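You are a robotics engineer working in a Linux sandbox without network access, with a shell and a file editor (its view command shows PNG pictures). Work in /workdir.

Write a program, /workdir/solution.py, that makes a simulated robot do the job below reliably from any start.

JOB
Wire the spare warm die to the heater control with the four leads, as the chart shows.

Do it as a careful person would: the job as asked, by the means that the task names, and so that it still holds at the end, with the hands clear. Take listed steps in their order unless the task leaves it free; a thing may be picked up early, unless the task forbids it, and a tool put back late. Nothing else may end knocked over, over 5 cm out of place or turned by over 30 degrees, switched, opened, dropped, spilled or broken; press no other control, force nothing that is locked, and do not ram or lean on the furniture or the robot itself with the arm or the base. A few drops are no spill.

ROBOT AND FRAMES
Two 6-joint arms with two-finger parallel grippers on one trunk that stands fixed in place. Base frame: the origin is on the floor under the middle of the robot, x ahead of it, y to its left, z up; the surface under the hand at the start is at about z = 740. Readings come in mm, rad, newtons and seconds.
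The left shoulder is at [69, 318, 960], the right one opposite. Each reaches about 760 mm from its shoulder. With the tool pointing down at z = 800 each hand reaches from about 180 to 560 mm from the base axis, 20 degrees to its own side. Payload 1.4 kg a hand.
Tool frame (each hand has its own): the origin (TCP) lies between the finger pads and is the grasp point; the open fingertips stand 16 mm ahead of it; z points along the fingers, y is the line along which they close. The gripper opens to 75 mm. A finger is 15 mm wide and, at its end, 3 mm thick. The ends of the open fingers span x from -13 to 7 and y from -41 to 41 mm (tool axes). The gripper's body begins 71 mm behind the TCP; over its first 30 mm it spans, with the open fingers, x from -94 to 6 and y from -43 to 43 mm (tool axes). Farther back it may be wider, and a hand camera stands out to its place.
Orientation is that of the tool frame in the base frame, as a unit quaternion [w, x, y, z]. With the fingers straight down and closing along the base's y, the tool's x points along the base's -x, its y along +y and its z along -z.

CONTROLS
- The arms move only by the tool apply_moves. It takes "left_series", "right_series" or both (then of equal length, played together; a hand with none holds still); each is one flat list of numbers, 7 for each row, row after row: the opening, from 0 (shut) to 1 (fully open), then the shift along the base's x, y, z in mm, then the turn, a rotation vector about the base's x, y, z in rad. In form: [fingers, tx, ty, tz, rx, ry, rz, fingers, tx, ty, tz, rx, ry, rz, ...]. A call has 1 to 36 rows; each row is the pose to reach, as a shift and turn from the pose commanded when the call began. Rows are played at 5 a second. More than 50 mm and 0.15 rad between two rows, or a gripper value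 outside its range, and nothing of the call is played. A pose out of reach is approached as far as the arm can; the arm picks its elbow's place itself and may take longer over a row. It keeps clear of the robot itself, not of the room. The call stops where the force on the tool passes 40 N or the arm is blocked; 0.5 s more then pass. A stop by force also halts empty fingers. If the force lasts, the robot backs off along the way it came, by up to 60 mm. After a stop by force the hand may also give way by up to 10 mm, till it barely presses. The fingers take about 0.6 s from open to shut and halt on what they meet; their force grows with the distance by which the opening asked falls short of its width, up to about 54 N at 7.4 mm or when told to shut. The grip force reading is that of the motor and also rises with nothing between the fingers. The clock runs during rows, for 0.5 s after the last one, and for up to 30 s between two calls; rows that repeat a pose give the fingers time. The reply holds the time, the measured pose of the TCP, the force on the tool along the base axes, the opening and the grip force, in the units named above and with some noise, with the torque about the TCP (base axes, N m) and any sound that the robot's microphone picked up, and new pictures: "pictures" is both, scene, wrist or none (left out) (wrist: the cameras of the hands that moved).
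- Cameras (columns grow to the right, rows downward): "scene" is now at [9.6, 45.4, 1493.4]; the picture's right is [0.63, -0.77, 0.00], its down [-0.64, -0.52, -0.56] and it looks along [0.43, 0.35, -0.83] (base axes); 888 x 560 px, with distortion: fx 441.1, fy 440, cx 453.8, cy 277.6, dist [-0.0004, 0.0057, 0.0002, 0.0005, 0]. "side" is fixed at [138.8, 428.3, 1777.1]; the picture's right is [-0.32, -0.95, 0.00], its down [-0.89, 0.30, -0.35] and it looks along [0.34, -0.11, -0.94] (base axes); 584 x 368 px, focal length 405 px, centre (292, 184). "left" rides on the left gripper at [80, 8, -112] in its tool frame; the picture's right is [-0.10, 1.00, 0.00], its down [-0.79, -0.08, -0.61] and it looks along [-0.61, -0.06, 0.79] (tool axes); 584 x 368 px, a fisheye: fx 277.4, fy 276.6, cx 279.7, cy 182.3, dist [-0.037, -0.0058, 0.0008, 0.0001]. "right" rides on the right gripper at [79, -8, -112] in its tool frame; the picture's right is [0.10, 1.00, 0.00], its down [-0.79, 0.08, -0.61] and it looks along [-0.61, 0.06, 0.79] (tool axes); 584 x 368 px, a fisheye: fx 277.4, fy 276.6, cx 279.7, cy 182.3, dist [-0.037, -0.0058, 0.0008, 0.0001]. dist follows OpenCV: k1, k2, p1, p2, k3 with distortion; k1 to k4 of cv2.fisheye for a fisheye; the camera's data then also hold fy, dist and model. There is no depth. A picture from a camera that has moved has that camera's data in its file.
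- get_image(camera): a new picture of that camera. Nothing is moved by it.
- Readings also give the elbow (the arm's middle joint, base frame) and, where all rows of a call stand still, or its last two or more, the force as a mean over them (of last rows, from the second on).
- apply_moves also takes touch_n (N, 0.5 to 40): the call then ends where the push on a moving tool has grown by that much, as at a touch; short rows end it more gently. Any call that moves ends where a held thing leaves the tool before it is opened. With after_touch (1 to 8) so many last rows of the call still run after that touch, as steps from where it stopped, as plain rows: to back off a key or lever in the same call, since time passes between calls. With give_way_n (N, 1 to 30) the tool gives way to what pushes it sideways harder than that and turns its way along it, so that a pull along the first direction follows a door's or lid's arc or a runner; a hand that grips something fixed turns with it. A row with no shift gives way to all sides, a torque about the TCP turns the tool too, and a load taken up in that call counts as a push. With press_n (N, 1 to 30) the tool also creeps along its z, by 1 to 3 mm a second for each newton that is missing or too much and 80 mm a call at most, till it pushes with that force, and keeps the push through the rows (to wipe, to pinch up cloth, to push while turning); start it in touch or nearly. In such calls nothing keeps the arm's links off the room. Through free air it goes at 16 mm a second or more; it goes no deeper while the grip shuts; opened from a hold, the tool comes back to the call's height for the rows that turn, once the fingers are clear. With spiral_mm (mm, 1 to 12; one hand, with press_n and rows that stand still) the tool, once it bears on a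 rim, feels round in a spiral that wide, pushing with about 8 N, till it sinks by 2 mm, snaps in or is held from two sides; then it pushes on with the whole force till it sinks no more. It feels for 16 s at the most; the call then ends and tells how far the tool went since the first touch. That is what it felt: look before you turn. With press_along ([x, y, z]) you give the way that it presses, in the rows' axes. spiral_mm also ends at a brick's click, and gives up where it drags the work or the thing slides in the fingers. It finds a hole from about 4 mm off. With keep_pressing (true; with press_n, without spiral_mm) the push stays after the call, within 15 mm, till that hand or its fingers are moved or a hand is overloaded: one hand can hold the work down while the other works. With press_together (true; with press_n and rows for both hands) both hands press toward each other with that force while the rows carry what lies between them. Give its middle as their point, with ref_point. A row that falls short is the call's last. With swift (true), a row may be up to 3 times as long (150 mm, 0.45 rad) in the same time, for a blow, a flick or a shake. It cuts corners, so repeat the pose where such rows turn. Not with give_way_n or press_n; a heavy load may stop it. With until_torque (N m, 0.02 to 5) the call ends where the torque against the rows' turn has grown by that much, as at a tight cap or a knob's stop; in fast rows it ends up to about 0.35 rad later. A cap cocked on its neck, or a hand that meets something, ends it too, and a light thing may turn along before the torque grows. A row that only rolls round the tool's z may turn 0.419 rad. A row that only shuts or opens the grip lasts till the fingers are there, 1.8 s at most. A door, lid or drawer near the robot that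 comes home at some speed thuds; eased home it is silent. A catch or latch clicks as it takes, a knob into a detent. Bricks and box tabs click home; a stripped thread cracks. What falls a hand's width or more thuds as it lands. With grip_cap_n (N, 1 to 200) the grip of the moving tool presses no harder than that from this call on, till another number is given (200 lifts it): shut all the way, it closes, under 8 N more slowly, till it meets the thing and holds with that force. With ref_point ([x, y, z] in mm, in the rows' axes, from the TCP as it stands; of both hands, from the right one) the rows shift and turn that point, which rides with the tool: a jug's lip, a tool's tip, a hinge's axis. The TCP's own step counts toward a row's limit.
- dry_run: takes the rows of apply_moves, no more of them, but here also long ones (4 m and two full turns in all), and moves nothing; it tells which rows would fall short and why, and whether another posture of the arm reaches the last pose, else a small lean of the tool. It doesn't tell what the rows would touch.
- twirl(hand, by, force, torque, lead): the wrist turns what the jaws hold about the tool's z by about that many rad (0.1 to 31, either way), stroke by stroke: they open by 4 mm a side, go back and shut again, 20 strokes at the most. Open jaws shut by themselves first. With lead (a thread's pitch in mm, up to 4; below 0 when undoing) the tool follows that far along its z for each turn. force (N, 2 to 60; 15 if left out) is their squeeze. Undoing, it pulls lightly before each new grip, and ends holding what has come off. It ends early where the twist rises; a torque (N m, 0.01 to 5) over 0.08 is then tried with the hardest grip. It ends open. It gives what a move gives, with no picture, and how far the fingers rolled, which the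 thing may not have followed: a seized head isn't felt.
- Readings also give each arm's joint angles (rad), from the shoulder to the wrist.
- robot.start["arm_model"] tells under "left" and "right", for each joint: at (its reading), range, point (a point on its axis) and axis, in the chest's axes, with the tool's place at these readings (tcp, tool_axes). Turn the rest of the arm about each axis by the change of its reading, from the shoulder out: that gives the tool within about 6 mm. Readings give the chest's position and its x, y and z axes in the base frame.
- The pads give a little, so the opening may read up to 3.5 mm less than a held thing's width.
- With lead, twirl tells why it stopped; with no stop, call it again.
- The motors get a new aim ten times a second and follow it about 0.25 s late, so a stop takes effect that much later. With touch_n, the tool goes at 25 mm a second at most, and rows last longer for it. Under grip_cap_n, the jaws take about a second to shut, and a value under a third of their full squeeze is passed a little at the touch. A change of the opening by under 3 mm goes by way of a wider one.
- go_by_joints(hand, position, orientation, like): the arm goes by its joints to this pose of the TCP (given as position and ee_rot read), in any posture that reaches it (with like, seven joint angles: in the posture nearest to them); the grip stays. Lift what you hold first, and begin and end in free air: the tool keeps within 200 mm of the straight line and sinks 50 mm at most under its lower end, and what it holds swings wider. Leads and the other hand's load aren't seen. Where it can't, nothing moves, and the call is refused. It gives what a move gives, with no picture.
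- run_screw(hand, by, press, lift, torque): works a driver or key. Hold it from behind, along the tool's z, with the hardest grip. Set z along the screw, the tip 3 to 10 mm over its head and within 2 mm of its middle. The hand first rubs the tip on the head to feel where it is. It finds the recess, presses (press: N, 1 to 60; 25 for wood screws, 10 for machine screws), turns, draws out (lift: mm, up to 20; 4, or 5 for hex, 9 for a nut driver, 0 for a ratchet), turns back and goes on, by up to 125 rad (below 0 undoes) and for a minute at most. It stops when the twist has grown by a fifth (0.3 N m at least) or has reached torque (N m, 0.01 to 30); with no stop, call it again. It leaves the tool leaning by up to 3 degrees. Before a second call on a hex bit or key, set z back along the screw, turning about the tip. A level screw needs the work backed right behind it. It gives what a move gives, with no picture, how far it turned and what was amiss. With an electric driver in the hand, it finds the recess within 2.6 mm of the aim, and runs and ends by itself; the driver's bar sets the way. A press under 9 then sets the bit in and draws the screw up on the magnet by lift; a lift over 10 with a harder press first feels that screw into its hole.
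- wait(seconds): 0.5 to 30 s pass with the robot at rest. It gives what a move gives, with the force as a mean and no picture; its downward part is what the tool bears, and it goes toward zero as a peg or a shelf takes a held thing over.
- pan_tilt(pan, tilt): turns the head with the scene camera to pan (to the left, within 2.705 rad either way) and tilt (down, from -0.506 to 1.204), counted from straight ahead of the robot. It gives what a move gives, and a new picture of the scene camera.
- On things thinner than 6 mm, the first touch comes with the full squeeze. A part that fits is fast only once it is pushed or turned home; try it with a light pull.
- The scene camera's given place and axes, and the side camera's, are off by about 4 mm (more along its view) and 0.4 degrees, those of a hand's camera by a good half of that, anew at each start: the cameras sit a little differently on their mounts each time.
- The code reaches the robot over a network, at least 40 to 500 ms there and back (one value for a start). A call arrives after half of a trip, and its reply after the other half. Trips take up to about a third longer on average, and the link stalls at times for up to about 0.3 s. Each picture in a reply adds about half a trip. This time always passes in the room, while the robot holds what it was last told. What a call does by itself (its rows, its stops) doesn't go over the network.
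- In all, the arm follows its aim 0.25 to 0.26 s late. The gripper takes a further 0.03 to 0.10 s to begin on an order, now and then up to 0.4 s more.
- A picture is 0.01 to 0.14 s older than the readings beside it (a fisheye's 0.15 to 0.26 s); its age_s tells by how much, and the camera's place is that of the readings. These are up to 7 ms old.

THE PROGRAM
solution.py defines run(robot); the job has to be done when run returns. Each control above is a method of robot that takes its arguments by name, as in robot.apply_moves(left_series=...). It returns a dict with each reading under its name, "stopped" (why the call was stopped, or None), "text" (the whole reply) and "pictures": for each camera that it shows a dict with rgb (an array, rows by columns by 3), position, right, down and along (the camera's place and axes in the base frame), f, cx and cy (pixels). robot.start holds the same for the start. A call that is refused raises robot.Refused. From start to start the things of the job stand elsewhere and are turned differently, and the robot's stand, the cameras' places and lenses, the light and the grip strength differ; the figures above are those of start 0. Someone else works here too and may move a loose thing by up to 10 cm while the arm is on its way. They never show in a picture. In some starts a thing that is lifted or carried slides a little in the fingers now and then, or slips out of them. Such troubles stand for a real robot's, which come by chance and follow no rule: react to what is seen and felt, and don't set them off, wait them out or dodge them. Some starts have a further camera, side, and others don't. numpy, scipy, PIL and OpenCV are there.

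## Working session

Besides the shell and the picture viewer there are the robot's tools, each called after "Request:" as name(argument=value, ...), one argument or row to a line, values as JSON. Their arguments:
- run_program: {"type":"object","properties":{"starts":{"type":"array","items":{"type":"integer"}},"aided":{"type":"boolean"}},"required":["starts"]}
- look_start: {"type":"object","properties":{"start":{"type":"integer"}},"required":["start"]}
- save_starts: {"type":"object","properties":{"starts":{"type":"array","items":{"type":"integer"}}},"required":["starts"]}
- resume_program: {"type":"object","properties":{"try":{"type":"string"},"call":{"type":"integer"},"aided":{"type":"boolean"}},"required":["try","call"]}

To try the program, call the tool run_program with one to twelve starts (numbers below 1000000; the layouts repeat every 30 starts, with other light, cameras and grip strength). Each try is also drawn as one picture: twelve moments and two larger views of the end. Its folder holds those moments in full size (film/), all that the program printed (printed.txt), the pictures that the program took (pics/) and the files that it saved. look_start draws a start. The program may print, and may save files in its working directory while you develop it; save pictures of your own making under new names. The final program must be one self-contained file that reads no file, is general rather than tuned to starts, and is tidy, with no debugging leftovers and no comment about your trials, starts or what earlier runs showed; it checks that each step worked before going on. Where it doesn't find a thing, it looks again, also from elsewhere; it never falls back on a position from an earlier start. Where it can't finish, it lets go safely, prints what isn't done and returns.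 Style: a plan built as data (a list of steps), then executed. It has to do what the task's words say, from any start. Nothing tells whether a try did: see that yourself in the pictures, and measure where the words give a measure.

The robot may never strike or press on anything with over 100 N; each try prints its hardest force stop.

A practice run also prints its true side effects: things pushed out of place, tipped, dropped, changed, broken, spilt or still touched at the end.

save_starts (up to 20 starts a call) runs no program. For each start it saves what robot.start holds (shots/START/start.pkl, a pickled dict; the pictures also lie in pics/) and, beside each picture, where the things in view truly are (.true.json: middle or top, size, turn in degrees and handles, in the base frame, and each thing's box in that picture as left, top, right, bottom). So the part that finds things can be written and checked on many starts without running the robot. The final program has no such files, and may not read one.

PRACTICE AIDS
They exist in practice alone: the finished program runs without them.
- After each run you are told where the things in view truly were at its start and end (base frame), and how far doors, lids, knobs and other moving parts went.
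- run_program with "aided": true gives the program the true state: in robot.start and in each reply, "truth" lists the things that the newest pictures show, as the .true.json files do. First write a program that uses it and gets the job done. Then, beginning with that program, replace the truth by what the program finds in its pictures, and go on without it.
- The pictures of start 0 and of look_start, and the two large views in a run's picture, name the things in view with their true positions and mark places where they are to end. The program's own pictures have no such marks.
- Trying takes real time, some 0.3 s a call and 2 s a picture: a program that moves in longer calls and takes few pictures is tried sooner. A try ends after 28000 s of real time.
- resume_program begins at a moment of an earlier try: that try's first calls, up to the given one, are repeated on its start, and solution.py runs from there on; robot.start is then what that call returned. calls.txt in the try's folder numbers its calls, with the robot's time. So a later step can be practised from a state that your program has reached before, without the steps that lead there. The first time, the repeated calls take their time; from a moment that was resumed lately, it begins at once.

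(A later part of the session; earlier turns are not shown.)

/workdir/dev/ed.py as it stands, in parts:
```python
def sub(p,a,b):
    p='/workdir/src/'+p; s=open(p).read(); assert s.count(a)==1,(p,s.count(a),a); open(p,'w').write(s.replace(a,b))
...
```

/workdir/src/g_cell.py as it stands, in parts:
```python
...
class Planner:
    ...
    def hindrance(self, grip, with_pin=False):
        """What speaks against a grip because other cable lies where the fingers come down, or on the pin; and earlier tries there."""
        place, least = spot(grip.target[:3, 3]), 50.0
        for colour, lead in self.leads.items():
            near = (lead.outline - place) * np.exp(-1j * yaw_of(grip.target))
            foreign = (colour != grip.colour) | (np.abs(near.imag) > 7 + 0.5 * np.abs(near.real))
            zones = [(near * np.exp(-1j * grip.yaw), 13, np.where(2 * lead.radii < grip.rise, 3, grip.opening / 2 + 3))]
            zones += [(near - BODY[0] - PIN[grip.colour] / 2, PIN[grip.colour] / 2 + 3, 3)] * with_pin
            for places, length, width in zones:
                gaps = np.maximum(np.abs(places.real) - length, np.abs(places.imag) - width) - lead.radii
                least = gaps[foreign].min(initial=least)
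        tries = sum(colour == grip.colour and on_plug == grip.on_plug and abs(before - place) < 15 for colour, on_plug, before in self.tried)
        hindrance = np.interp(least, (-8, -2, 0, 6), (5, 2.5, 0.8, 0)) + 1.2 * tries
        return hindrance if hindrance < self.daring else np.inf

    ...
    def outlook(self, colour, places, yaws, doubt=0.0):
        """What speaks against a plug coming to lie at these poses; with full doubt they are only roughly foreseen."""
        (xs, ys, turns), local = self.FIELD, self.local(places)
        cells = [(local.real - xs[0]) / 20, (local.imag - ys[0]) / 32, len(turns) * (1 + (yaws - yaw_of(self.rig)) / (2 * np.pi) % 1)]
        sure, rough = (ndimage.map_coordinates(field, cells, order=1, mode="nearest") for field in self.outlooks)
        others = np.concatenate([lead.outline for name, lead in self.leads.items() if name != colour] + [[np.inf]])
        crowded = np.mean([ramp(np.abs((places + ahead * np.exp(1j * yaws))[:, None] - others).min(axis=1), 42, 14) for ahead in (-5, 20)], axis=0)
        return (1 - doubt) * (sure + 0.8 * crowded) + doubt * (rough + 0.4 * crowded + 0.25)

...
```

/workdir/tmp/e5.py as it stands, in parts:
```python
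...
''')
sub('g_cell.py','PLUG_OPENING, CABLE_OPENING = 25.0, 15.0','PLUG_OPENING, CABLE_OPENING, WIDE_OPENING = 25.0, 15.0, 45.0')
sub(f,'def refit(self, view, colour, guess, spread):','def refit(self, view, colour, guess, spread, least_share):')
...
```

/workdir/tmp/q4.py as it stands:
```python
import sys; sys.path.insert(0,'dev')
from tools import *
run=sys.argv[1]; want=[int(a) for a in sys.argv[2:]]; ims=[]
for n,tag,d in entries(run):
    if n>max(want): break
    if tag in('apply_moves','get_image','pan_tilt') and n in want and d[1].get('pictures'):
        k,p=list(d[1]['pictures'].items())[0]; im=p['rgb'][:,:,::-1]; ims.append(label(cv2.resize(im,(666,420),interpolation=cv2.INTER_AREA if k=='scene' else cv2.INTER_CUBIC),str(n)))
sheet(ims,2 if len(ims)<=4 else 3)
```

View /workdir/tmp/a.png

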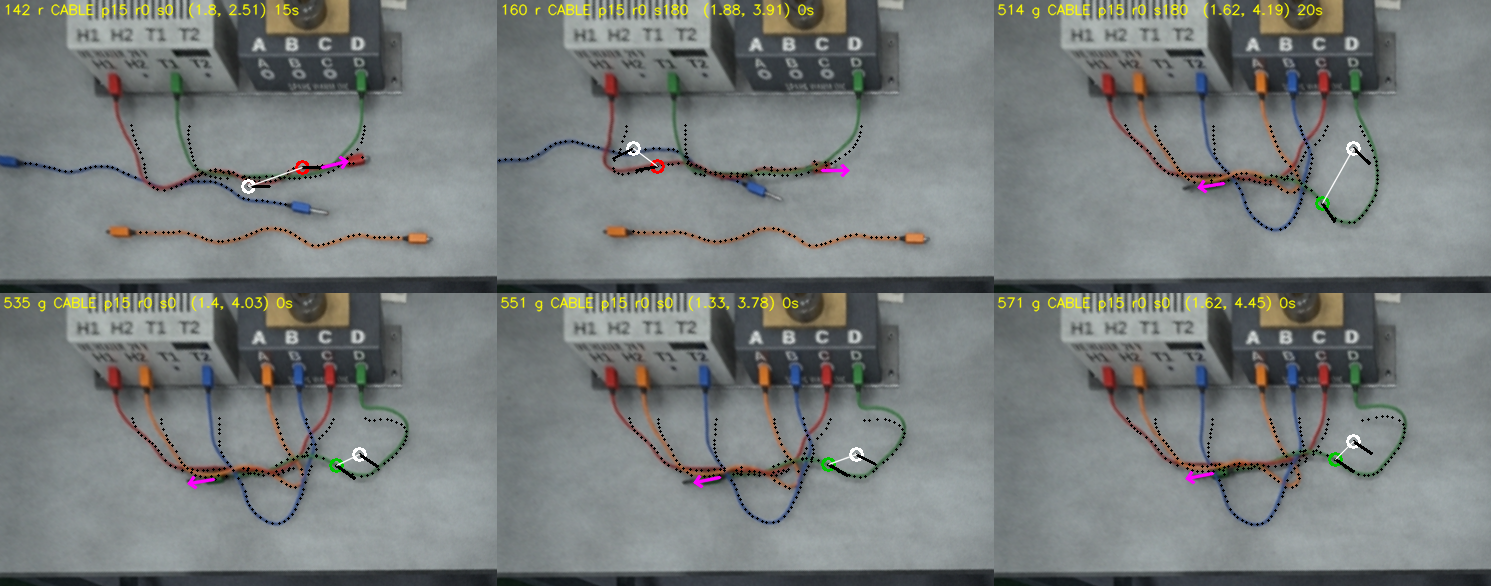

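```bash
cd /workdir; cat > tmp/e1.py <<'E'
from ed import *
f='g_cell.py'
sub(f,'''        for colour, lead in self.leads.items():
            crossings = self.leads[grip.colour].spots[np.abs(self.leads[grip.colour].spots[:, None] - lead.spots).min(axis=1, initial=99) < 12]
''','''        tether = self.leads[grip.colour].spots
        tether = tether[np.abs(tether[:, None] - np.concatenate(paths)).min(axis=1) > 15]
        for colour, lead in self.leads.items():
            crossings = tether[np.abs(tether[:, None] - lead.spots).min(axis=1, initial=99) < 12]
''')
sub(f,"(sure + 0.8 * crowded) + doubt * (rough + 0.4 * crowded + 0.25)","sure + doubt * (rough + 0.25) + (1.2 - 0.3 * doubt) * crowded")
E
PYTHONPATH=dev python3 tmp/e1.py; dev/mk.sh; AIM=2 DARE=1.6 python3 dev/replan.py 032_start100 142:r 160:r 031_start100 514:g 535:g 551:g 571:g;  cp tmp/a.png tmp/b.png; python3 dev/replan.py 032_start100 112:r 132:r 142:r 031_start100 188:g 287:b 535:g; python3 -c "
import cv2,numpy as np; cv2.imwrite('/workdir/tmp/a.png',np.vstack([cv2.imread('/workdir/tmp/b.png'),cv2.imread('/workdir/tmp/a.png')]))"
```

```text
built
```

View /workdir/tmp/a.png

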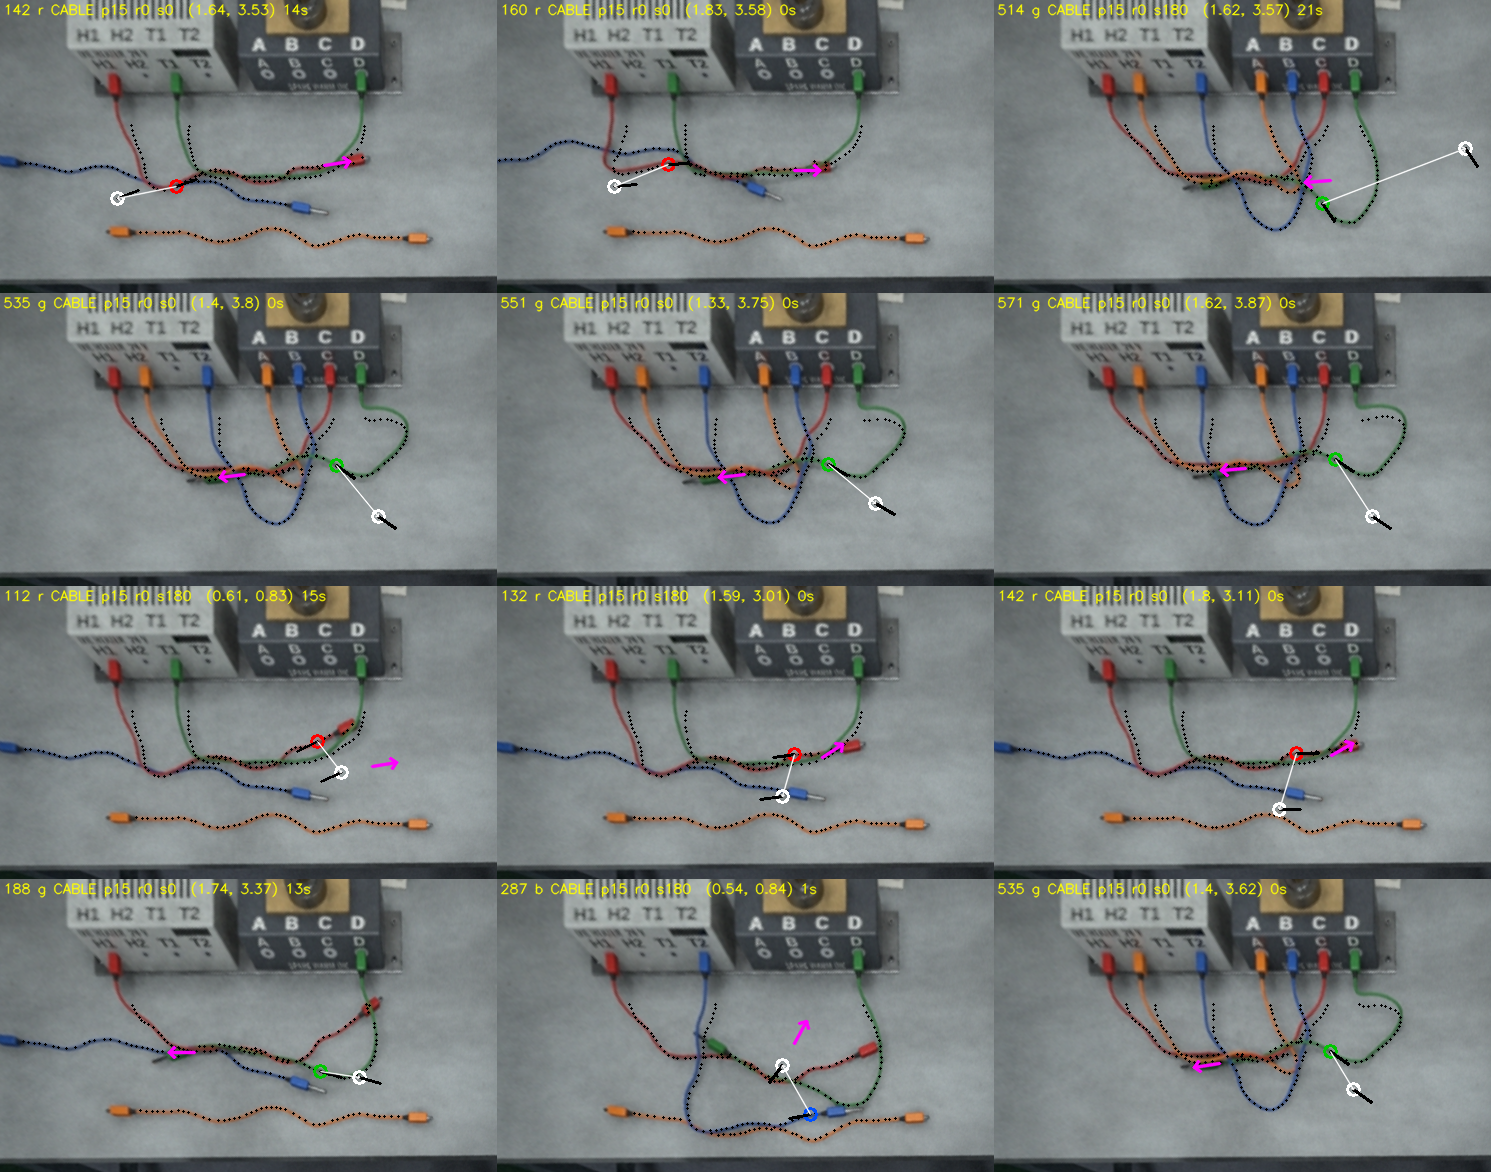

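```bash
cd /workdir; awk -F'[][]' '$2>=470' runs/031_start98/debug.txt | grep -v "trail\|fits\|stopped" | cut -c1-150 | awk '!/push/ || NR%4==0' | head -90
```

```text
[471]    .. heard: snap
[472]       push 14 [ 4.1 -3.  -3.4] [3.3 2.7] ([525.0, 472.0, 785.0], 90)
[480] survey {'red': (0, 49), 'orange': (1, 48), 'green': (0, 39), 'blue': (0, 46)}
[480] gap H2 0.7 0.7 1.19
[480] gap T1 1.0 0.5 1.24
[480] gap D -0.6 -0.8 1.19
[480] gap T2 0.8 0.4 1.25
[480] gap B -0.8 -0.1 1.17
[480]   PLUG orange [-219. -240. -101.] -> A style 37 0 0 (0.0, 0.0)
[484]      plug seen [-4.3  0.3  3.5] 5 1.22 0.91
[485]      plug seen [-0.   0.5  3.9] 1 1.05 1.0
[487]      down [-0.9 -2.2 -0.1]
[488]      shut 13.2
[488]      refit [-1.5 -0.   0.7] hold [-10.4   0.    8.7] 0.9
[488]      held roll 0
[499]      refit [ 0.  -0.5 -0.2] hold [-10.4   0.6   8.9] 0.88
[502]       push 0 [-9.3 -0.4 -0.5] [-0.2  0.2] ([516.0, 284.0, 784.0], 92)
[506]       push 6 [-5.5 -0.2 -1.2] [0.3 1.8] ([520.0, 284.0, 785.0], 91)
[508]    .. heard: snap
[509]       push 14 [-0.7 -0.8 -0. ] [0.2 3.3] ([525.0, 284.0, 785.0], 91)
[517] survey {'red': (0, 50), 'orange': (0, 52), 'green': (0, 39), 'blue': (0, 44)}
[517] gap A -0.5 0.0 1.17
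[517] gap H2 0.9 0.5 1.2
[517] gap T1 1.3 0.3 1.25
[517] gap D -0.7 -0.8 1.18
[517] gap T2 0.7 0.5 1.25
[517] gap B -0.9 -0.1 1.18
[521] gap C 2.6 0.3 1.29
[525]      shut 12.8
[527]       push 3 [-1.8  1.7 -0.8] [-0.7  0.6] ([524.0, 188.0, 784.0], 91)
[531]       push 15 [-1.2  1.5 -0.4] [-0.7  0.6] ([525.0, 188.0, 785.0], 91)
[532]      REGRIP 4.0
[536]       push 6 [7.3 1.8 1.6] [0. 0.] ([525.0, 188.0, 784.0], 92)
[540]       push 18 [6.9 1.7 2.3] [0. 0.] ([525.0, 188.0, 784.0], 91)
[549] survey {'red': (0, 45), 'orange': (0, 50), 'green': (0, 41), 'blue': (0, 44)}
[549] gap C -0.2 -0.8 1.23
[549] gap A -0.5 -0.1 1.21
[549] gap H2 0.9 0.5 1.2
[549] gap T1 1.1 0.2 1.23
[549] gap D -0.5 -0.7 1.2
[549] gap T2 0.8 0.4 1.25
[549] gap B -0.8 -0.3 1.19
[552] gap H1 1.5 -1.6 1.24
[556]      shut 12.8
[557]       push 0 [-2.1 -0.6 -0.5] [0.2 0.2] ([524.0, 520.0, 785.0], 91)
[561]       push 12 [-1.6 -0.1 -1.9] [0.5 0.5] ([525.0, 520.0, 785.0], 91)
[563]      REGRIP 4.0
[565]       push 0 [3.3 1.7 0.5] [0. 0.] ([525.0, 520.0, 785.0], 91)
[570]       push 15 [ 4.7 -0.1 -1.9] [0. 0.] ([525.0, 520.0, 785.0], 91)
[579] survey {'red': (0, 40), 'orange': (0, 51), 'green': (0, 39), 'blue': (0, 44)}
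[579] gap H1 2.0 0.2 1.23
[579] gap C -0.2 -0.7 1.22
[579] gap A -0.6 -0.0 1.21
[579] gap H2 0.9 0.5 1.21
[579] gap T1 1.1 0.4 1.23
[579] gap D -0.9 -0.7 1.18
[579] gap T2 0.6 0.4 1.24
[579] gap B -0.8 -0.1 1.17
[579] PRINT All four leads are plugged in as the chart shows.
```

```bash
cd /workdir; grep "gap H1\|gap C\|PRINT\|PLUG red\|heard" runs/031_start98/debug.txt | cut -c1-100 | head -50
```

```text
[42] PRINT Setback: the red lead is not properly in the fingers
[59] PRINT Setback: the red lead is not properly in the fingers
[77] PRINT Setback: the arm did not get where it was sent
[83]   PLUG red [-61. 261.   4.] -> H1 style 37 0 0 (0.4, 0.4)
[103]    .. heard: snap
[112] gap H1 1.5 0.9 1.25
[130] gap H1 1.8 0.9 1.22
[149] gap H1 1.9 1.0 1.26
[149]   PLUG red [-140.  -78.  -68.] -> C style 37 0 0 (0.0, 0.0)
[174]    .. heard: snap
[184] gap H1 2.3 0.3 1.24
[184] gap C -0.5 -0.8 1.21
[222]    .. heard: snap
[231] gap H1 2.5 0.2 1.23
[231] gap C -0.5 -0.7 1.22
[252] gap H1 2.4 -0.8 1.22
[252] gap C 1.1 -1.4 1.25
[306] PRINT Setback: the green plug does not sit well in the fingers
[346]    .. heard: snap
[391]    .. heard: snap
[426]    .. heard: snap
[471]    .. heard: snap
[508]    .. heard: snap
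[521] gap C 2.6 0.3 1.29
[549] gap C -0.2 -0.8 1.23
[552] gap H1 1.5 -1.6 1.24
[579] gap H1 2.0 0.2 1.23
[579] gap C -0.2 -0.7 1.22
[579] PRINT All four leads are plugged in as the chart shows.
```

Request:
run_program(
  starts=[97,100,102,104,107,108],
  aided=true,
)

```text
start 97: the program ran to its end; ended at 1187 s after 645 calls; force stops 0; side effects: none; picture: runs/033_start97/film.png
truly, at the start (base frame, mm): red lead middle [422.0, 266.0, 743.0]; red plug middle [440.0, 504.0, 747.0], turned 121.0 degrees; red plug middle [405.0, 26.0, 747.0], turned -141.0 degrees; orange lead middle [469.0, 165.0, 743.0]; orange plug middle [515.0, 400.0, 747.0], turned 104.0 degrees; orange plug middle [424.0, -71.0, 747.0], turned -140.0 degrees; green lead middle [509.0, 273.0, 744.0]; green plug middle [525.0, 521.0, 747.0], turned -96.0 degrees; green plug middle [478.0, 23.0, 747.0], turned 38.0 degrees; blue lead middle [407.0, 426.0, 743.0]; blue plug middle [421.0, 676.0, 747.0], turned 64.0 degrees; blue plug middle [390.0, 177.0, 747.0], turned -75.0 degrees
truly, at the end (base frame, mm): red lead middle [489.0, 348.0, 770.0]; red plug middle [525.0, 520.0, 785.0], turned 108.0 degrees; red plug middle [525.0, 188.0, 785.0], turned 157.0 degrees; orange lead middle [426.0, 349.0, 765.0]; orange plug middle [524.0, 472.0, 784.0], turned 114.0 degrees; orange plug middle [525.0, 284.0, 785.0], turned 124.0 degrees; green lead middle [474.0, 287.0, 780.0]; green plug middle [535.0, 424.0, 785.0], turned -95.0 degrees; green plug middle [534.0, 140.0, 785.0], turned 90.0 degrees; blue lead middle [397.0, 305.0, 763.0]; blue plug middle [535.0, 376.0, 785.0], turned -170.0 degrees; blue plug middle [531.0, 236.0, 785.0], turned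 166.0 degrees
All four leads are plugged in as the chart shows. calls 645 cpu 46

start 100: the program ran to its end; ended at 866 s after 446 calls; force stops 0; side effects: none; picture: runs/033_start100/film.png
truly, at the start (base frame, mm): red lead middle [501.0, 412.0, 744.0]; red plug middle [537.0, 648.0, 747.0], turned 116.0 degrees; red plug middle [468.0, 174.0, 747.0], turned 72.0 degrees; orange lead middle [305.0, 296.0, 743.0]; orange plug middle [313.0, 535.0, 747.0], turned 115.0 degrees; orange plug middle [299.0, 56.0, 747.0], turned -131.0 degrees; green lead middle [477.0, 271.0, 750.0]; green plug middle [528.0, 516.0, 747.0], turned -9.0 degrees; green plug middle [441.0, 24.0, 747.0], turned -6.0 degrees; blue lead middle [406.0, 478.0, 743.0]; blue plug middle [429.0, 727.0, 747.0], turned 62.0 degrees; blue plug middle [380.0, 230.0, 747.0], turned -77.0 degrees
truly, at the end (base frame, mm): red lead middle [437.0, 353.0, 759.0]; red plug middle [524.0, 519.0, 785.0], turned -109.0 degrees; red plug middle [525.0, 188.0, 784.0], turned 166.0 degrees; orange lead middle [404.0, 378.0, 763.0]; orange plug middle [524.0, 471.0, 785.0], turned -103.0 degrees; orange plug middle [524.0, 284.0, 785.0], turned 174.0 degrees; green lead middle [430.0, 262.0, 764.0]; green plug middle [535.0, 424.0, 785.0], turned -90.0 degrees; green plug middle [535.0, 140.0, 785.0], turned 90.0 degrees; blue lead middle [400.0, 314.0, 762.0]; blue plug middle [535.0, 376.0, 785.0], turned 177.0 degrees; blue plug middle [535.0, 236.0, 785.0], turned -100.0 degrees
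All four leads are plugged in as the chart shows. calls 446 cpu 37

start 102: the program ran to its end; ended at 644 s after 368 calls; force stops 0; side effects: none; picture: runs/033_start102/film.png
truly, at the start (base frame, mm): red lead middle [460.0, 202.0, 744.0]; red plug middle [525.0, 433.0, 747.0], turned 64.0 degrees; red plug middle [394.0, -28.0, 747.0], turned -135.0 degrees; orange lead middle [311.0, 245.0, 743.0]; orange plug middle [340.0, 483.0, 747.0], turned 110.0 degrees; orange plug middle [283.0, 7.0, 747.0], turned -136.0 degrees; green lead middle [483.0, 365.0, 743.0]; green plug middle [466.0, 615.0, 747.0], turned 83.0 degrees; green plug middle [499.0, 116.0, 747.0], turned -82.0 degrees; blue lead middle [422.0, 434.0, 743.0]; blue plug middle [431.0, 684.0, 747.0], turned 66.0 degrees; blue plug middle [410.0, 185.0, 747.0], turned -74.0 degrees
truly, at the end (base frame, mm): red lead middle [430.0, 353.0, 765.0]; red plug middle [524.0, 520.0, 785.0], turned 50.0 degrees; red plug middle [525.0, 188.0, 784.0], turned -176.0 degrees; orange lead middle [405.0, 378.0, 762.0]; orange plug middle [525.0, 472.0, 785.0], turned -177.0 degrees; orange plug middle [525.0, 284.0, 784.0], turned 170.0 degrees; green lead middle [420.0, 284.0, 760.0]; green plug middle [535.0, 424.0, 785.0], turned -112.0 degrees; green plug middle [535.0, 140.0, 785.0], turned 99.0 degrees; blue lead middle [400.0, 308.0, 761.0]; blue plug middle [535.0, 376.0, 785.0], turned -165.0 degrees; blue plug middle [535.0, 236.0, 785.0], turned 111.0 degrees
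All four leads are plugged in as the chart shows. calls 368 cpu 31

start 104: the program ran to its end; ended at 661 s after 373 calls; force stops 0; side effects: none; picture: runs/033_start104/film.png
truly, at the start (base frame, mm): red lead middle [491.0, 264.0, 743.0]; red plug middle [458.0, 501.0, 747.0], turned 158.0 degrees; red plug middle [526.0, 26.0, 747.0], turned -130.0 degrees; orange lead middle [311.0, 310.0, 743.0]; orange plug middle [298.0, 549.0, 747.0], turned 120.0 degrees; orange plug middle [326.0, 71.0, 747.0], turned -126.0 degrees; green lead middle [499.0, 427.0, 744.0]; green plug middle [532.0, 673.0, 747.0], turned 90.0 degrees; green plug middle [464.0, 180.0, 747.0], turned -117.0 degrees; blue lead middle [384.0, 394.0, 743.0]; blue plug middle [365.0, 644.0, 747.0], turned 72.0 degrees; blue plug middle [402.0, 145.0, 747.0], turned -67.0 degrees
truly, at the end (base frame, mm): red lead middle [434.0, 348.0, 759.0]; red plug middle [525.0, 520.0, 785.0], turned -116.0 degrees; red plug middle [524.0, 188.0, 784.0], turned 125.0 degrees; orange lead middle [405.0, 379.0, 764.0]; orange plug middle [525.0, 472.0, 785.0], turned 165.0 degrees; orange plug middle [525.0, 284.0, 785.0], turned 149.0 degrees; green lead middle [423.0, 293.0, 762.0]; green plug middle [535.0, 424.0, 785.0], turned 120.0 degrees; green plug middle [535.0, 140.0, 785.0], turned -100.0 degrees; blue lead middle [399.0, 307.0, 763.0]; blue plug middle [535.0, 376.0, 785.0], turned -155.0 degrees; blue plug middle [535.0, 236.0, 785.0], turned 130.0 degrees
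All four leads are plugged in as the chart shows. calls 373 cpu 29

start 107: the program ran to its end; ended at 933 s after 459 calls; force stops 0; side effects: none; picture: runs/033_start107/film.png
truly, at the start (base frame, mm): red lead middle [476.0, 221.0, 743.0]; red plug middle [473.0, 460.0, 747.0], turned -105.0 degrees; red plug middle [493.0, -19.0, 747.0], turned 111.0 degrees; orange lead middle [381.0, 228.0, 743.0]; orange plug middle [334.0, 463.0, 747.0], turned 128.0 degrees; orange plug middle [430.0, -7.0, 747.0], turned -118.0 degrees; green lead middle [522.0, 480.0, 743.0]; green plug middle [586.0, 722.0, 747.0], turned -178.0 degrees; green plug middle [490.0, 231.0, 747.0], turned -92.0 degrees; blue lead middle [466.0, 361.0, 746.0]; blue plug middle [439.0, 611.0, 747.0], turned 41.0 degrees; blue plug middle [512.0, 116.0, 747.0], turned -81.0 degrees; wiring chart middle [742.0, 339.0, 903.0], turned -88.0 degrees
truly, at the end (base frame, mm): red lead middle [433.0, 358.0, 763.0]; red plug middle [524.0, 520.0, 784.0], turned 144.0 degrees; red plug middle [525.0, 188.0, 785.0], turned 113.0 degrees; orange lead middle [405.0, 375.0, 763.0]; orange plug middle [525.0, 472.0, 785.0], turned 176.0 degrees; orange plug middle [525.0, 284.0, 784.0], turned 157.0 degrees; green lead middle [417.0, 285.0, 760.0]; green plug middle [535.0, 424.0, 785.0], turned -150.0 degrees; green plug middle [535.0, 140.0, 785.0], turned 75.0 degrees; blue lead middle [407.0, 326.0, 760.0]; blue plug middle [535.0, 376.0, 785.0], turned 94.0 degrees; blue plug middle [535.0, 236.0, 785.0], turned 145.0 degrees
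All four leads are plugged in as the chart shows. calls 459 cpu 43

start 108: the program ran to its end; ended at 654 s after 362 calls; force stops 0; side effects: none; picture: runs/033_start108/film.png
truly, at the start (base frame, mm): red lead middle [433.0, 260.0, 743.0]; red plug middle [436.0, 499.0, 747.0], turned 127.0 degrees; red plug middle [432.0, 20.0, 747.0], turned -137.0 degrees; orange lead middle [355.0, 293.0, 743.0]; orange plug middle [370.0, 532.0, 747.0], turned 113.0 degrees; orange plug middle [342.0, 54.0, 747.0], turned -132.0 degrees; green lead middle [518.0, 430.0, 744.0]; green plug middle [584.0, 670.0, 747.0], turned 122.0 degrees; green plug middle [499.0, 178.0, 747.0], turned 77.0 degrees; blue lead middle [469.0, 330.0, 743.0]; blue plug middle [440.0, 579.0, 747.0], turned 73.0 degrees; blue plug middle [496.0, 82.0, 747.0], turned -34.0 degrees
truly, at the end (base frame, mm): red lead middle [435.0, 346.0, 760.0]; red plug middle [525.0, 520.0, 784.0], turned 133.0 degrees; red plug middle [525.0, 188.0, 784.0], turned 163.0 degrees; orange lead middle [405.0, 375.0, 762.0]; orange plug middle [525.0, 472.0, 785.0], turned -174.0 degrees; orange plug middle [525.0, 284.0, 784.0], turned 167.0 degrees; green lead middle [421.0, 298.0, 769.0]; green plug middle [535.0, 424.0, 785.0], turned -130.0 degrees; green plug middle [535.0, 140.0, 785.0], turned -67.0 degrees; blue lead middle [407.0, 312.0, 770.0]; blue plug middle [535.0, 376.0, 785.0], turned 133.0 degrees; blue plug middle [535.0, 236.0, 785.0], turned -100.0 degrees
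All four leads are plugged in as the chart shows. calls 362 cpu 15
```

```bash
cd /workdir; python3 dev/sum.py 033 | sed 's/[0-9]*:risk[0-9]* //g' | cut -c1-1500; grep -n "gap B" runs/033_start97/debug.txt | cut -c1-60
```

```text
033_start100 36:P r>H1 * 65:M r 87:P r>C * 126:P g>D * 170:C g 187:M g 212:P g>T1 * 246:P b>T2 * 288:M b 307:P b>B * 343:P o>H2 * 376:P o>A * 446:<<All four leads are plugged in as the chart shows.>>

033_start102 35:P g>T1 * 78:P g>D * 127:P r>C * 168:C r 188:P r>H1 * 221:P b>T2 * 261:P b>B * 297:P o>H2 * 329:P o>A * 368:<<All four leads are plugged in as the chart shows.>>

033_start104 33:P g>T1 43:<<the green plug does not sit well in the fingers>> 53:P g>T1 62:<<the green plug does not sit well in the fingers>> 72:P g>T1 * 105:P g>D * 142:P r>C * 180:P r>H1 * 214:P b>T2 * 262:P b>B * 301:P o>H2 * 335:P o>A * 373:<<All four leads are plugged in as the chart shows.>>

033_start107 33:C g 40:<<the green lead is not properly in the fingers>> 47:C g 65:P g>T1 * 99:P g>D * 143:P r>C * 182:C r 223:M r 251:P r>H1 * 289:P b>T2 * 324:M b 346:P b>B * 390:P o>A * 427:P o>H2 * 459:<<All four leads are plugged in as the chart shows.>>

033_start108 37:P g>T1 * 79:P g>D * 121:P b>T2 * 164:P b>B * 216:P r>C * 257:P r>H1 * 292:P o>A * 330:P o>H2 * 362:<<All four leads are plugged in as the chart shows.>>

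033_start97 37:M g 56:C g 72:P g>D * 111:M g 130:P g>T1 * 171:P o>A * 211:C o 247:P o>H2 * 279:P r>C * 322:M r 342:P r>H1 * 377:P b>B 434:<<the blue plug sticks in B>> 466:<<the plug does not go home in B>> * 601:P b>T2 * 645:<<All four leads are plugged in as the chart shows.>>

330:[443] gap B 6.8 -0.1 1.26
359:[476] gap B 7.0 -0.1 1.27
387:[508] gap B 6.7 -0.2 1.28
417:[540] gap B 8.1 -0.1 1.24
444:[572] gap B 6.9 -0.2 1.24
474:[601] gap B 11.0 1.2 1.01
517:[645] gap B 11.0 1.1 1.01
```

```bash
cd /workdir; awk -F'[][]' '$2>=377' runs/033_start97/debug.txt | grep -v "trail\|fits\|gap [^B]\|survey" | sed 's/stopped in row.*//' | cut -c1-150 | head -150
```

```text
[377]   PLUG blue [-147. -142.  -98.] -> B style 37 0 0  (0.0, 0.0)
[381]      plug seen [-3.  -2.9  2.3] 3 1.18 0.9
[382]      plug seen [0.6 0.6 2. ] 2 1.06 1.0
[384]      down [-0.8 -0.3  0.2]
[385]      shut 12.9
[385]      refit [ 0.6 -0.9  0.7] hold [-13.2   0.9   9.2] 0.72
[385]      held roll 0
[393]    off [-7.   0.2 -3.6]
[394]      refit [-0.8  0.4  0.9] hold [-12.5   0.4   8.3] 0.88
[397]       push 0 [-29.    1.1   1.1] [-0.5  0.1] ([505.0, 237.0, 785.0], 91)
[398]       push 0 [-25.3  -0.3   0.5] [-1.2 -0.6] ([509.0, 236.0, 784.0], 91)
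[399]       push 0 [-21.4  -0.1   0.8] [-1.  -0.9] ([513.0, 236.0, 785.0], 90)
[400]       push 0 [-19.7   0.2   0.8] [-1.  -0.9] ([514.0, 236.0, 785.0], 90)
[401]       push 0 [-18.4   0.2   0.5] [-1.  -0.9] ([516.0, 236.0, 785.0], 90)
[402]       push 3 [-15.3   0.8   0.6] [-1.  -0.9] ([519.0, 236.0, 785.0], 90)
[403]       push 3 [-12.1   0.4   0.6] [-1.  -0.9] ([522.0, 236.0, 785.0], 90)
[404]       push 3 [-11.1   0.7   0.3] [-1.  -0.9] ([523.0, 236.0, 785.0], 90)
[405]       push 6 [-8.9  1.3 -0.2] [-1.  -0.9] ([525.0, 236.0, 785.0], 90)
[406]       push 6 [-9.   1.  -0.1] [-1.  -0.9] ([525.0, 236.0, 785.0], 90)
[407]       push 9 [-8.9  1.2 -0.1] [-1.  -0.9] ([525.0, 236.0, 785.0], 89)
[408]    !! stopped 
[408]       push 12 [-3.7  0.9  0.4] [-1.  -0.9] ([530.0, 236.0, 785.0], 90)
[409]       push 10 [-3.4  1.3 -1. ] [-1.  -0.9] ([531.0, 236.0, 785.0], 90)
[410]       push 13 [-3.4  1.5 -0.6] [-1.  -0.9] ([531.0, 236.0, 785.0], 90)
[411]       push 0 [-3.1  1.   0.3] [0. 0.] ([531.0, 236.0, 785.0], 91)
[411]      REGRIP 4.0
[413]       push 0 [-1.1  1.3 -0.1] [0. 0.] ([531.0, 236.0, 785.0], 91)
[415]       push 6 [-1.3  2.2 -1.2] [0. 0.] ([531.0, 236.0, 785.0], 90)
[416]       push 9 [-1.7  2.  -1. ] [0. 0.] ([531.0, 236.0, 785.0], 90)
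[417]    !! stopped 
[417]       push 12 [-1.4  1.2 -0.8] [0. 0.] ([531.0, 236.0, 785.0], 89)
[418]       push 15 [-0.6  1.9 -1.4] [0. 0.] ([532.0, 236.0, 785.0], 90)
[419]    !! stopped 
[419]       push 18 [-1.4  1.1 -0.5] [0. 0.] ([531.0, 236.0, 785.0], 89)
[420]       push 0 [-0.9  1.6 -0.6] [0. 0.] ([531.0, 236.0, 785.0], 90)
[420]      REGRIP 2.5345897518195315
[422]       push 0 [3.5 2.  0.8] [0. 0.] ([531.0, 236.0, 785.0], 91)
[424]       push 6 [3.5 2.2 0.6] [0. 0.] ([531.0, 236.0, 785.0], 90)
[425]       push 9 [4.  2.1 0.9] [0. 0.] ([531.0, 236.0, 785.0], 90)
[426]       push 12 [3.9 2.  0.2] [0. 0.] ([531.0, 236.0, 785.0], 90)
[427]    !! stopped 
[427]       push 15 [3.9 1.2 1. ] [0. 0.] ([531.0, 236.0, 785.0], 90)
[428]    !! stopped 
[428]       push 18 [3.8 0.2 0.7] [0. 0.] ([531.0, 236.0, 785.0], 90)
[429]    !! stopped 
[429]       push 21 [3.9 0.7 1.1] [0. 0.] ([531.0, 236.0, 785.0], 90)
[430]    !! stopped 
[430]       push 24 [3.9 1.  1.8] [0. 0.] ([531.0, 236.0, 785.0], 91)
[431]       push 0 [3.9 0.8 1.6] [0. 0.] ([531.0, 236.0, 785.0], 90)
[434] PRINT Setback: the blue plug sticks in B
[443] gap B 6.8 -0.1 1.26
[447]      shut 12.9
[448]       push 0 [-6.4 -0.3 -0.3] [0. 0.] ([531.0, 236.0, 785.0], 90)
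[449]       push 3 [-6.4  0.2 -0.4] [0. 0.] ([531.0, 236.0, 785.0], 90)
[450]       push 6 [-6.4  1.5 -0.4] [0. 0.] ([531.0, 236.0, 785.0], 90)
[451]       push 9 [-6.5  1.5 -0.5] [0. 0.] ([531.0, 236.0, 785.0], 90)
[452]       push 12 [-6.2  1.9 -0.6] [0. 0.] ([531.0, 236.0, 785.0], 90)
[453]    !! stopped 
[453]       push 15 [-6.   1.2  0.1] [0. 0.] ([531.0, 236.0, 785.0], 90)
[454]       push 0 [-5.7  1.5  0.2] [0. 0.] ([531.0, 236.0, 785.0], 91)
[454]      REGRIP 4.0
[456]       push 0 [-1.5  1.1  0.3] [0. 0.] ([531.0, 236.0, 785.0], 91)
[458]       push 6 [-1.5  1.7 -0.8] [0. 0.] ([531.0, 236.0, 785.0], 90)
[459]       push 9 [-1.   1.8 -0.9] [0. 0.] ([531.0, 236.0, 785.0], 89)
[460]       push 12 [-0.3  1.9 -1.3] [0. 0.] ([532.0, 236.0, 785.0], 89)
[461]    !! stopped 
[461]       push 15 [-1.5  1.3 -0.2] [0. 0.] ([531.0, 236.0, 785.0], 89)
[462]    !! stopped 
[462]       push 18 [-2.   0.2 -0.6] [0. 0.] ([531.0, 236.0, 785.0], 89)
[463]       push 0 [-1.4  0.8 -0.2] [0. 0.] ([531.0, 236.0, 785.0], 90)
[466] PRINT Setback: the plug does not go home in B
[475]    off [1.4 1.9 7.3]
[476] gap B 7.0 -0.1 1.27
[480]      shut 12.9
[481]       push 0 [-6.9 -0.3 -1.3] [0. 0.] ([531.0, 236.0, 785.0], 90)
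[482]       push 3 [-6.7  1.4 -1.8] [0. 0.] ([531.0, 236.0, 785.0], 90)
[483]       push 6 [-6.9  1.6 -1.5] [0. 0.] ([531.0, 236.0, 785.0], 90)
[484]       push 9 [-6.7  1.6 -2.1] [0. 0.] ([531.0, 236.0, 785.0], 90)
[485]    !! stopped 
[485]       push 12 [-5.5  1.2 -0.8] [0. 0.] ([532.0, 236.0, 785.0], 90)
[486]    !! stopped 
[486]       push 15 [-6.7  0.2 -0.8] [0. 0.] ([531.0, 236.0, 785.0], 90)
[487]       push 0 [-6.4  1.1 -0.8] [0. 0.] ([531.0, 236.0, 785.0], 91)
[487]      REGRIP 4.0
[489]       push 0 [-0.8  1.6  0.3] [0. 0.] ([531.0, 236.0, 785.0], 91)
[491]       push 6 [-1.8  2.3 -1.1] [0. 0.] ([531.0, 236.0, 785.0], 90)
[492]       push 9 [-1.6  2.2 -1.1] [0. 0.] ([531.0, 236.0, 785.0], 90)
[493]       push 12 [-0.5  2.  -1.1] [0. 0.] ([532.0, 236.0, 785.0], 90)
[494]       push 15 [-0.6  2.1 -2. ] [0. 0.] ([532.0, 236.0, 785.0], 90)
[495]    !! stopped 
[495]       push 18 [-1.7  1.6 -0.7] [0. 0.] ([531.0, 236.0, 785.0], 89)
[496]       push 0 [-1.3  1.6 -0.3] [0. 0.] ([531.0, 236.0, 785.0], 90)
[499] PRINT Setback: the plug does not go home in B
[508] gap B 6.7 -0.2 1.28
[512]      shut 12.9
[513]       push 0 [-8.5 -0.3 -0.5] [0. 0.] ([531.0, 236.0, 785.0], 90)
[514]       push 3 [-8.1  1.6 -0.9] [0. 0.] ([531.0, 236.0, 785.0], 89)
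[515]       push 6 [-8.3  1.9 -0.7] [0. 0.] ([531.0, 236.0, 785.0], 89)
[516]       push 9 [-8.4  1.8 -1. ] [0. 0.] ([531.0, 236.0, 785.0], 89)
[517]    !! stopped 
[517]       push 12 [-8.1  1.4 -0.2] [0. 0.] ([531.0, 236.0, 785.0], 89)
[518]    !! stopped 
[518]       push 15 [-8.2  0.7 -0.2] [0. 0.] ([531.0, 236.0, 785.0], 89)
[519]       push 0 [-7.8  1.1 -0.1] [0. 0.] ([531.0, 236.0, 785.0], 90)
[519]      REGRIP 4.0
[521]       push 0 [-1.9  0.3  0.7] [0. 0.] ([531.0, 236.0, 785.0], 91)
[523]       push 6 [-1.9  1.5 -0.1] [0. 0.] ([531.0, 236.0, 785.0], 89)
[524]       push 9 [-1.5  1.5 -0.2] [0. 0.] ([532.0, 236.0, 785.0], 89)
[525]    !! stopped 
[525]       push 12 [-1.8  0.9  0.3] [0. 0.] ([531.0, 236.0, 785.0], 89)
[526]    !! stopped 
[526]       push 15 [-2.3 -0.3  0.4] [0. 0.] ([531.0, 236.0, 785.0], 89)
[527]    !! stopped 
[527]       push 18 [-2.4  0.   0.3] [0. 0.] ([531.0, 236.0, 785.0], 90)
[528]       push 0 [-1.8  0.3  0.8] [0. 0.] ([531.0, 236.0, 785.0], 90)
[531] PRINT Setback: the plug does not go home in B
[540] gap B 8.1 -0.1 1.24
[544]      shut 12.9
[545]       push 0 [-6.8  0.2  0.9] [0. 0.] ([531.0, 236.0, 785.0], 90)
[546]       push 3 [-6.3  1.8  0.8] [0. 0.] ([531.0, 236.0, 785.0], 90)
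[547]       push 6 [-6.5  1.9  0.5] [0. 0.] ([531.0, 236.0, 785.0], 90)
[548]       push 9 [-6.1  2.   0.6] [0. 0.] ([531.0, 236.0, 785.0], 90)
[549]       push 12 [-5.4  1.7  0.3] [0. 0.] ([532.0, 236.0, 785.0], 90)
[550]    !! stopped 
[550]       push 15 [-6.1  1.1  1. ] [0. 0.] ([531.0, 236.0, 785.0], 90)
[551]       push 0 [-5.7  1.7  1.3] [0. 0.] ([531.0, 236.0, 785.0], 90)
[551]      REGRIP 4.0
[553]       push 0 [-1.5  1.   0.9] [0. 0.] ([531.0, 236.0, 785.0], 90)
[555]       push 6 [-1.6  2.  -0.4] [0. 0.] ([531.0, 236.0, 785.0], 89)
[556]       push 9 [-1.7  1.5 -0.3] [0. 0.] ([531.0, 236.0, 785.0], 89)
[557]       push 12 [-0.6  1.8 -0.3] [0. 0.] ([532.0, 236.0, 785.0], 89)
[558]    !! stopped 
[558]       push 15 [-1.4  0.9  0.3] [0. 0.] ([531.0, 236.0, 785.0], 89)
[559]       push 18 [-0.8  1.9 -1.3] [0. 0.] ([532.0, 236.0, 785.0], 90)
[560]       push 0 [-1.3  1.3  0.5] [0. 0.] ([531.0, 236.0, 785.0], 90)
[563] PRINT Setback: the plug does not go home in B
[572] gap B 6.9 -0.2 1.24
[576]      shut 12.9
[577]       push 0 [-7.1  1.5 -1.1] [0. 0.] ([531.0, 236.0, 785.0], 90)
[578]       push 3 [-7.6  1.2 -1. ] [0. 0.] ([531.0, 236.0, 785.0], 90)
[579]       push 6 [-7.4  1.2 -1.3] [0. 0.] ([531.0, 236.0, 785.0], 90)
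[580]       push 9 [-7.5  1.2 -1.4] [0. 0.] ([531.0, 236.0, 785.0], 90)
[581]       push 12 [-7.6  1.6 -1.6] [0. 0.] ([531.0, 236.0, 785.0], 90)
[582]    !! stopped 
[582]       push 15 [-7.5  0.6 -1. ] [0. 0.] ([531.0, 236.0, 785.0], 90)
[583]       push 0 [-7.3  0.3 -0.6] [0. 0.] ([531.0, 236.0, 785.0], 91)
[583]      REGRIP 4.0
[585]       push 0 [-4.1  0.7 -1.1] [0. 0.] ([531.0, 236.0, 785.0], 91)
[587]       push 6 [-4.9 -0.1 -2.2] [0. 0.] ([531.0, 236.0, 785.0], 90)
[588]       push 9 [-4.2  1.7 -1.9] [0. 0.] ([531.0, 236.0, 785.0], 90)
```

```bash
cd /workdir; python3 tmp/q4.py 033_start97 385 394 443 572; cp tmp/a.png tmp/b.png; python3 dev/maps.py 033_start97 370 650 3 -a
```

```text
(no output)
```

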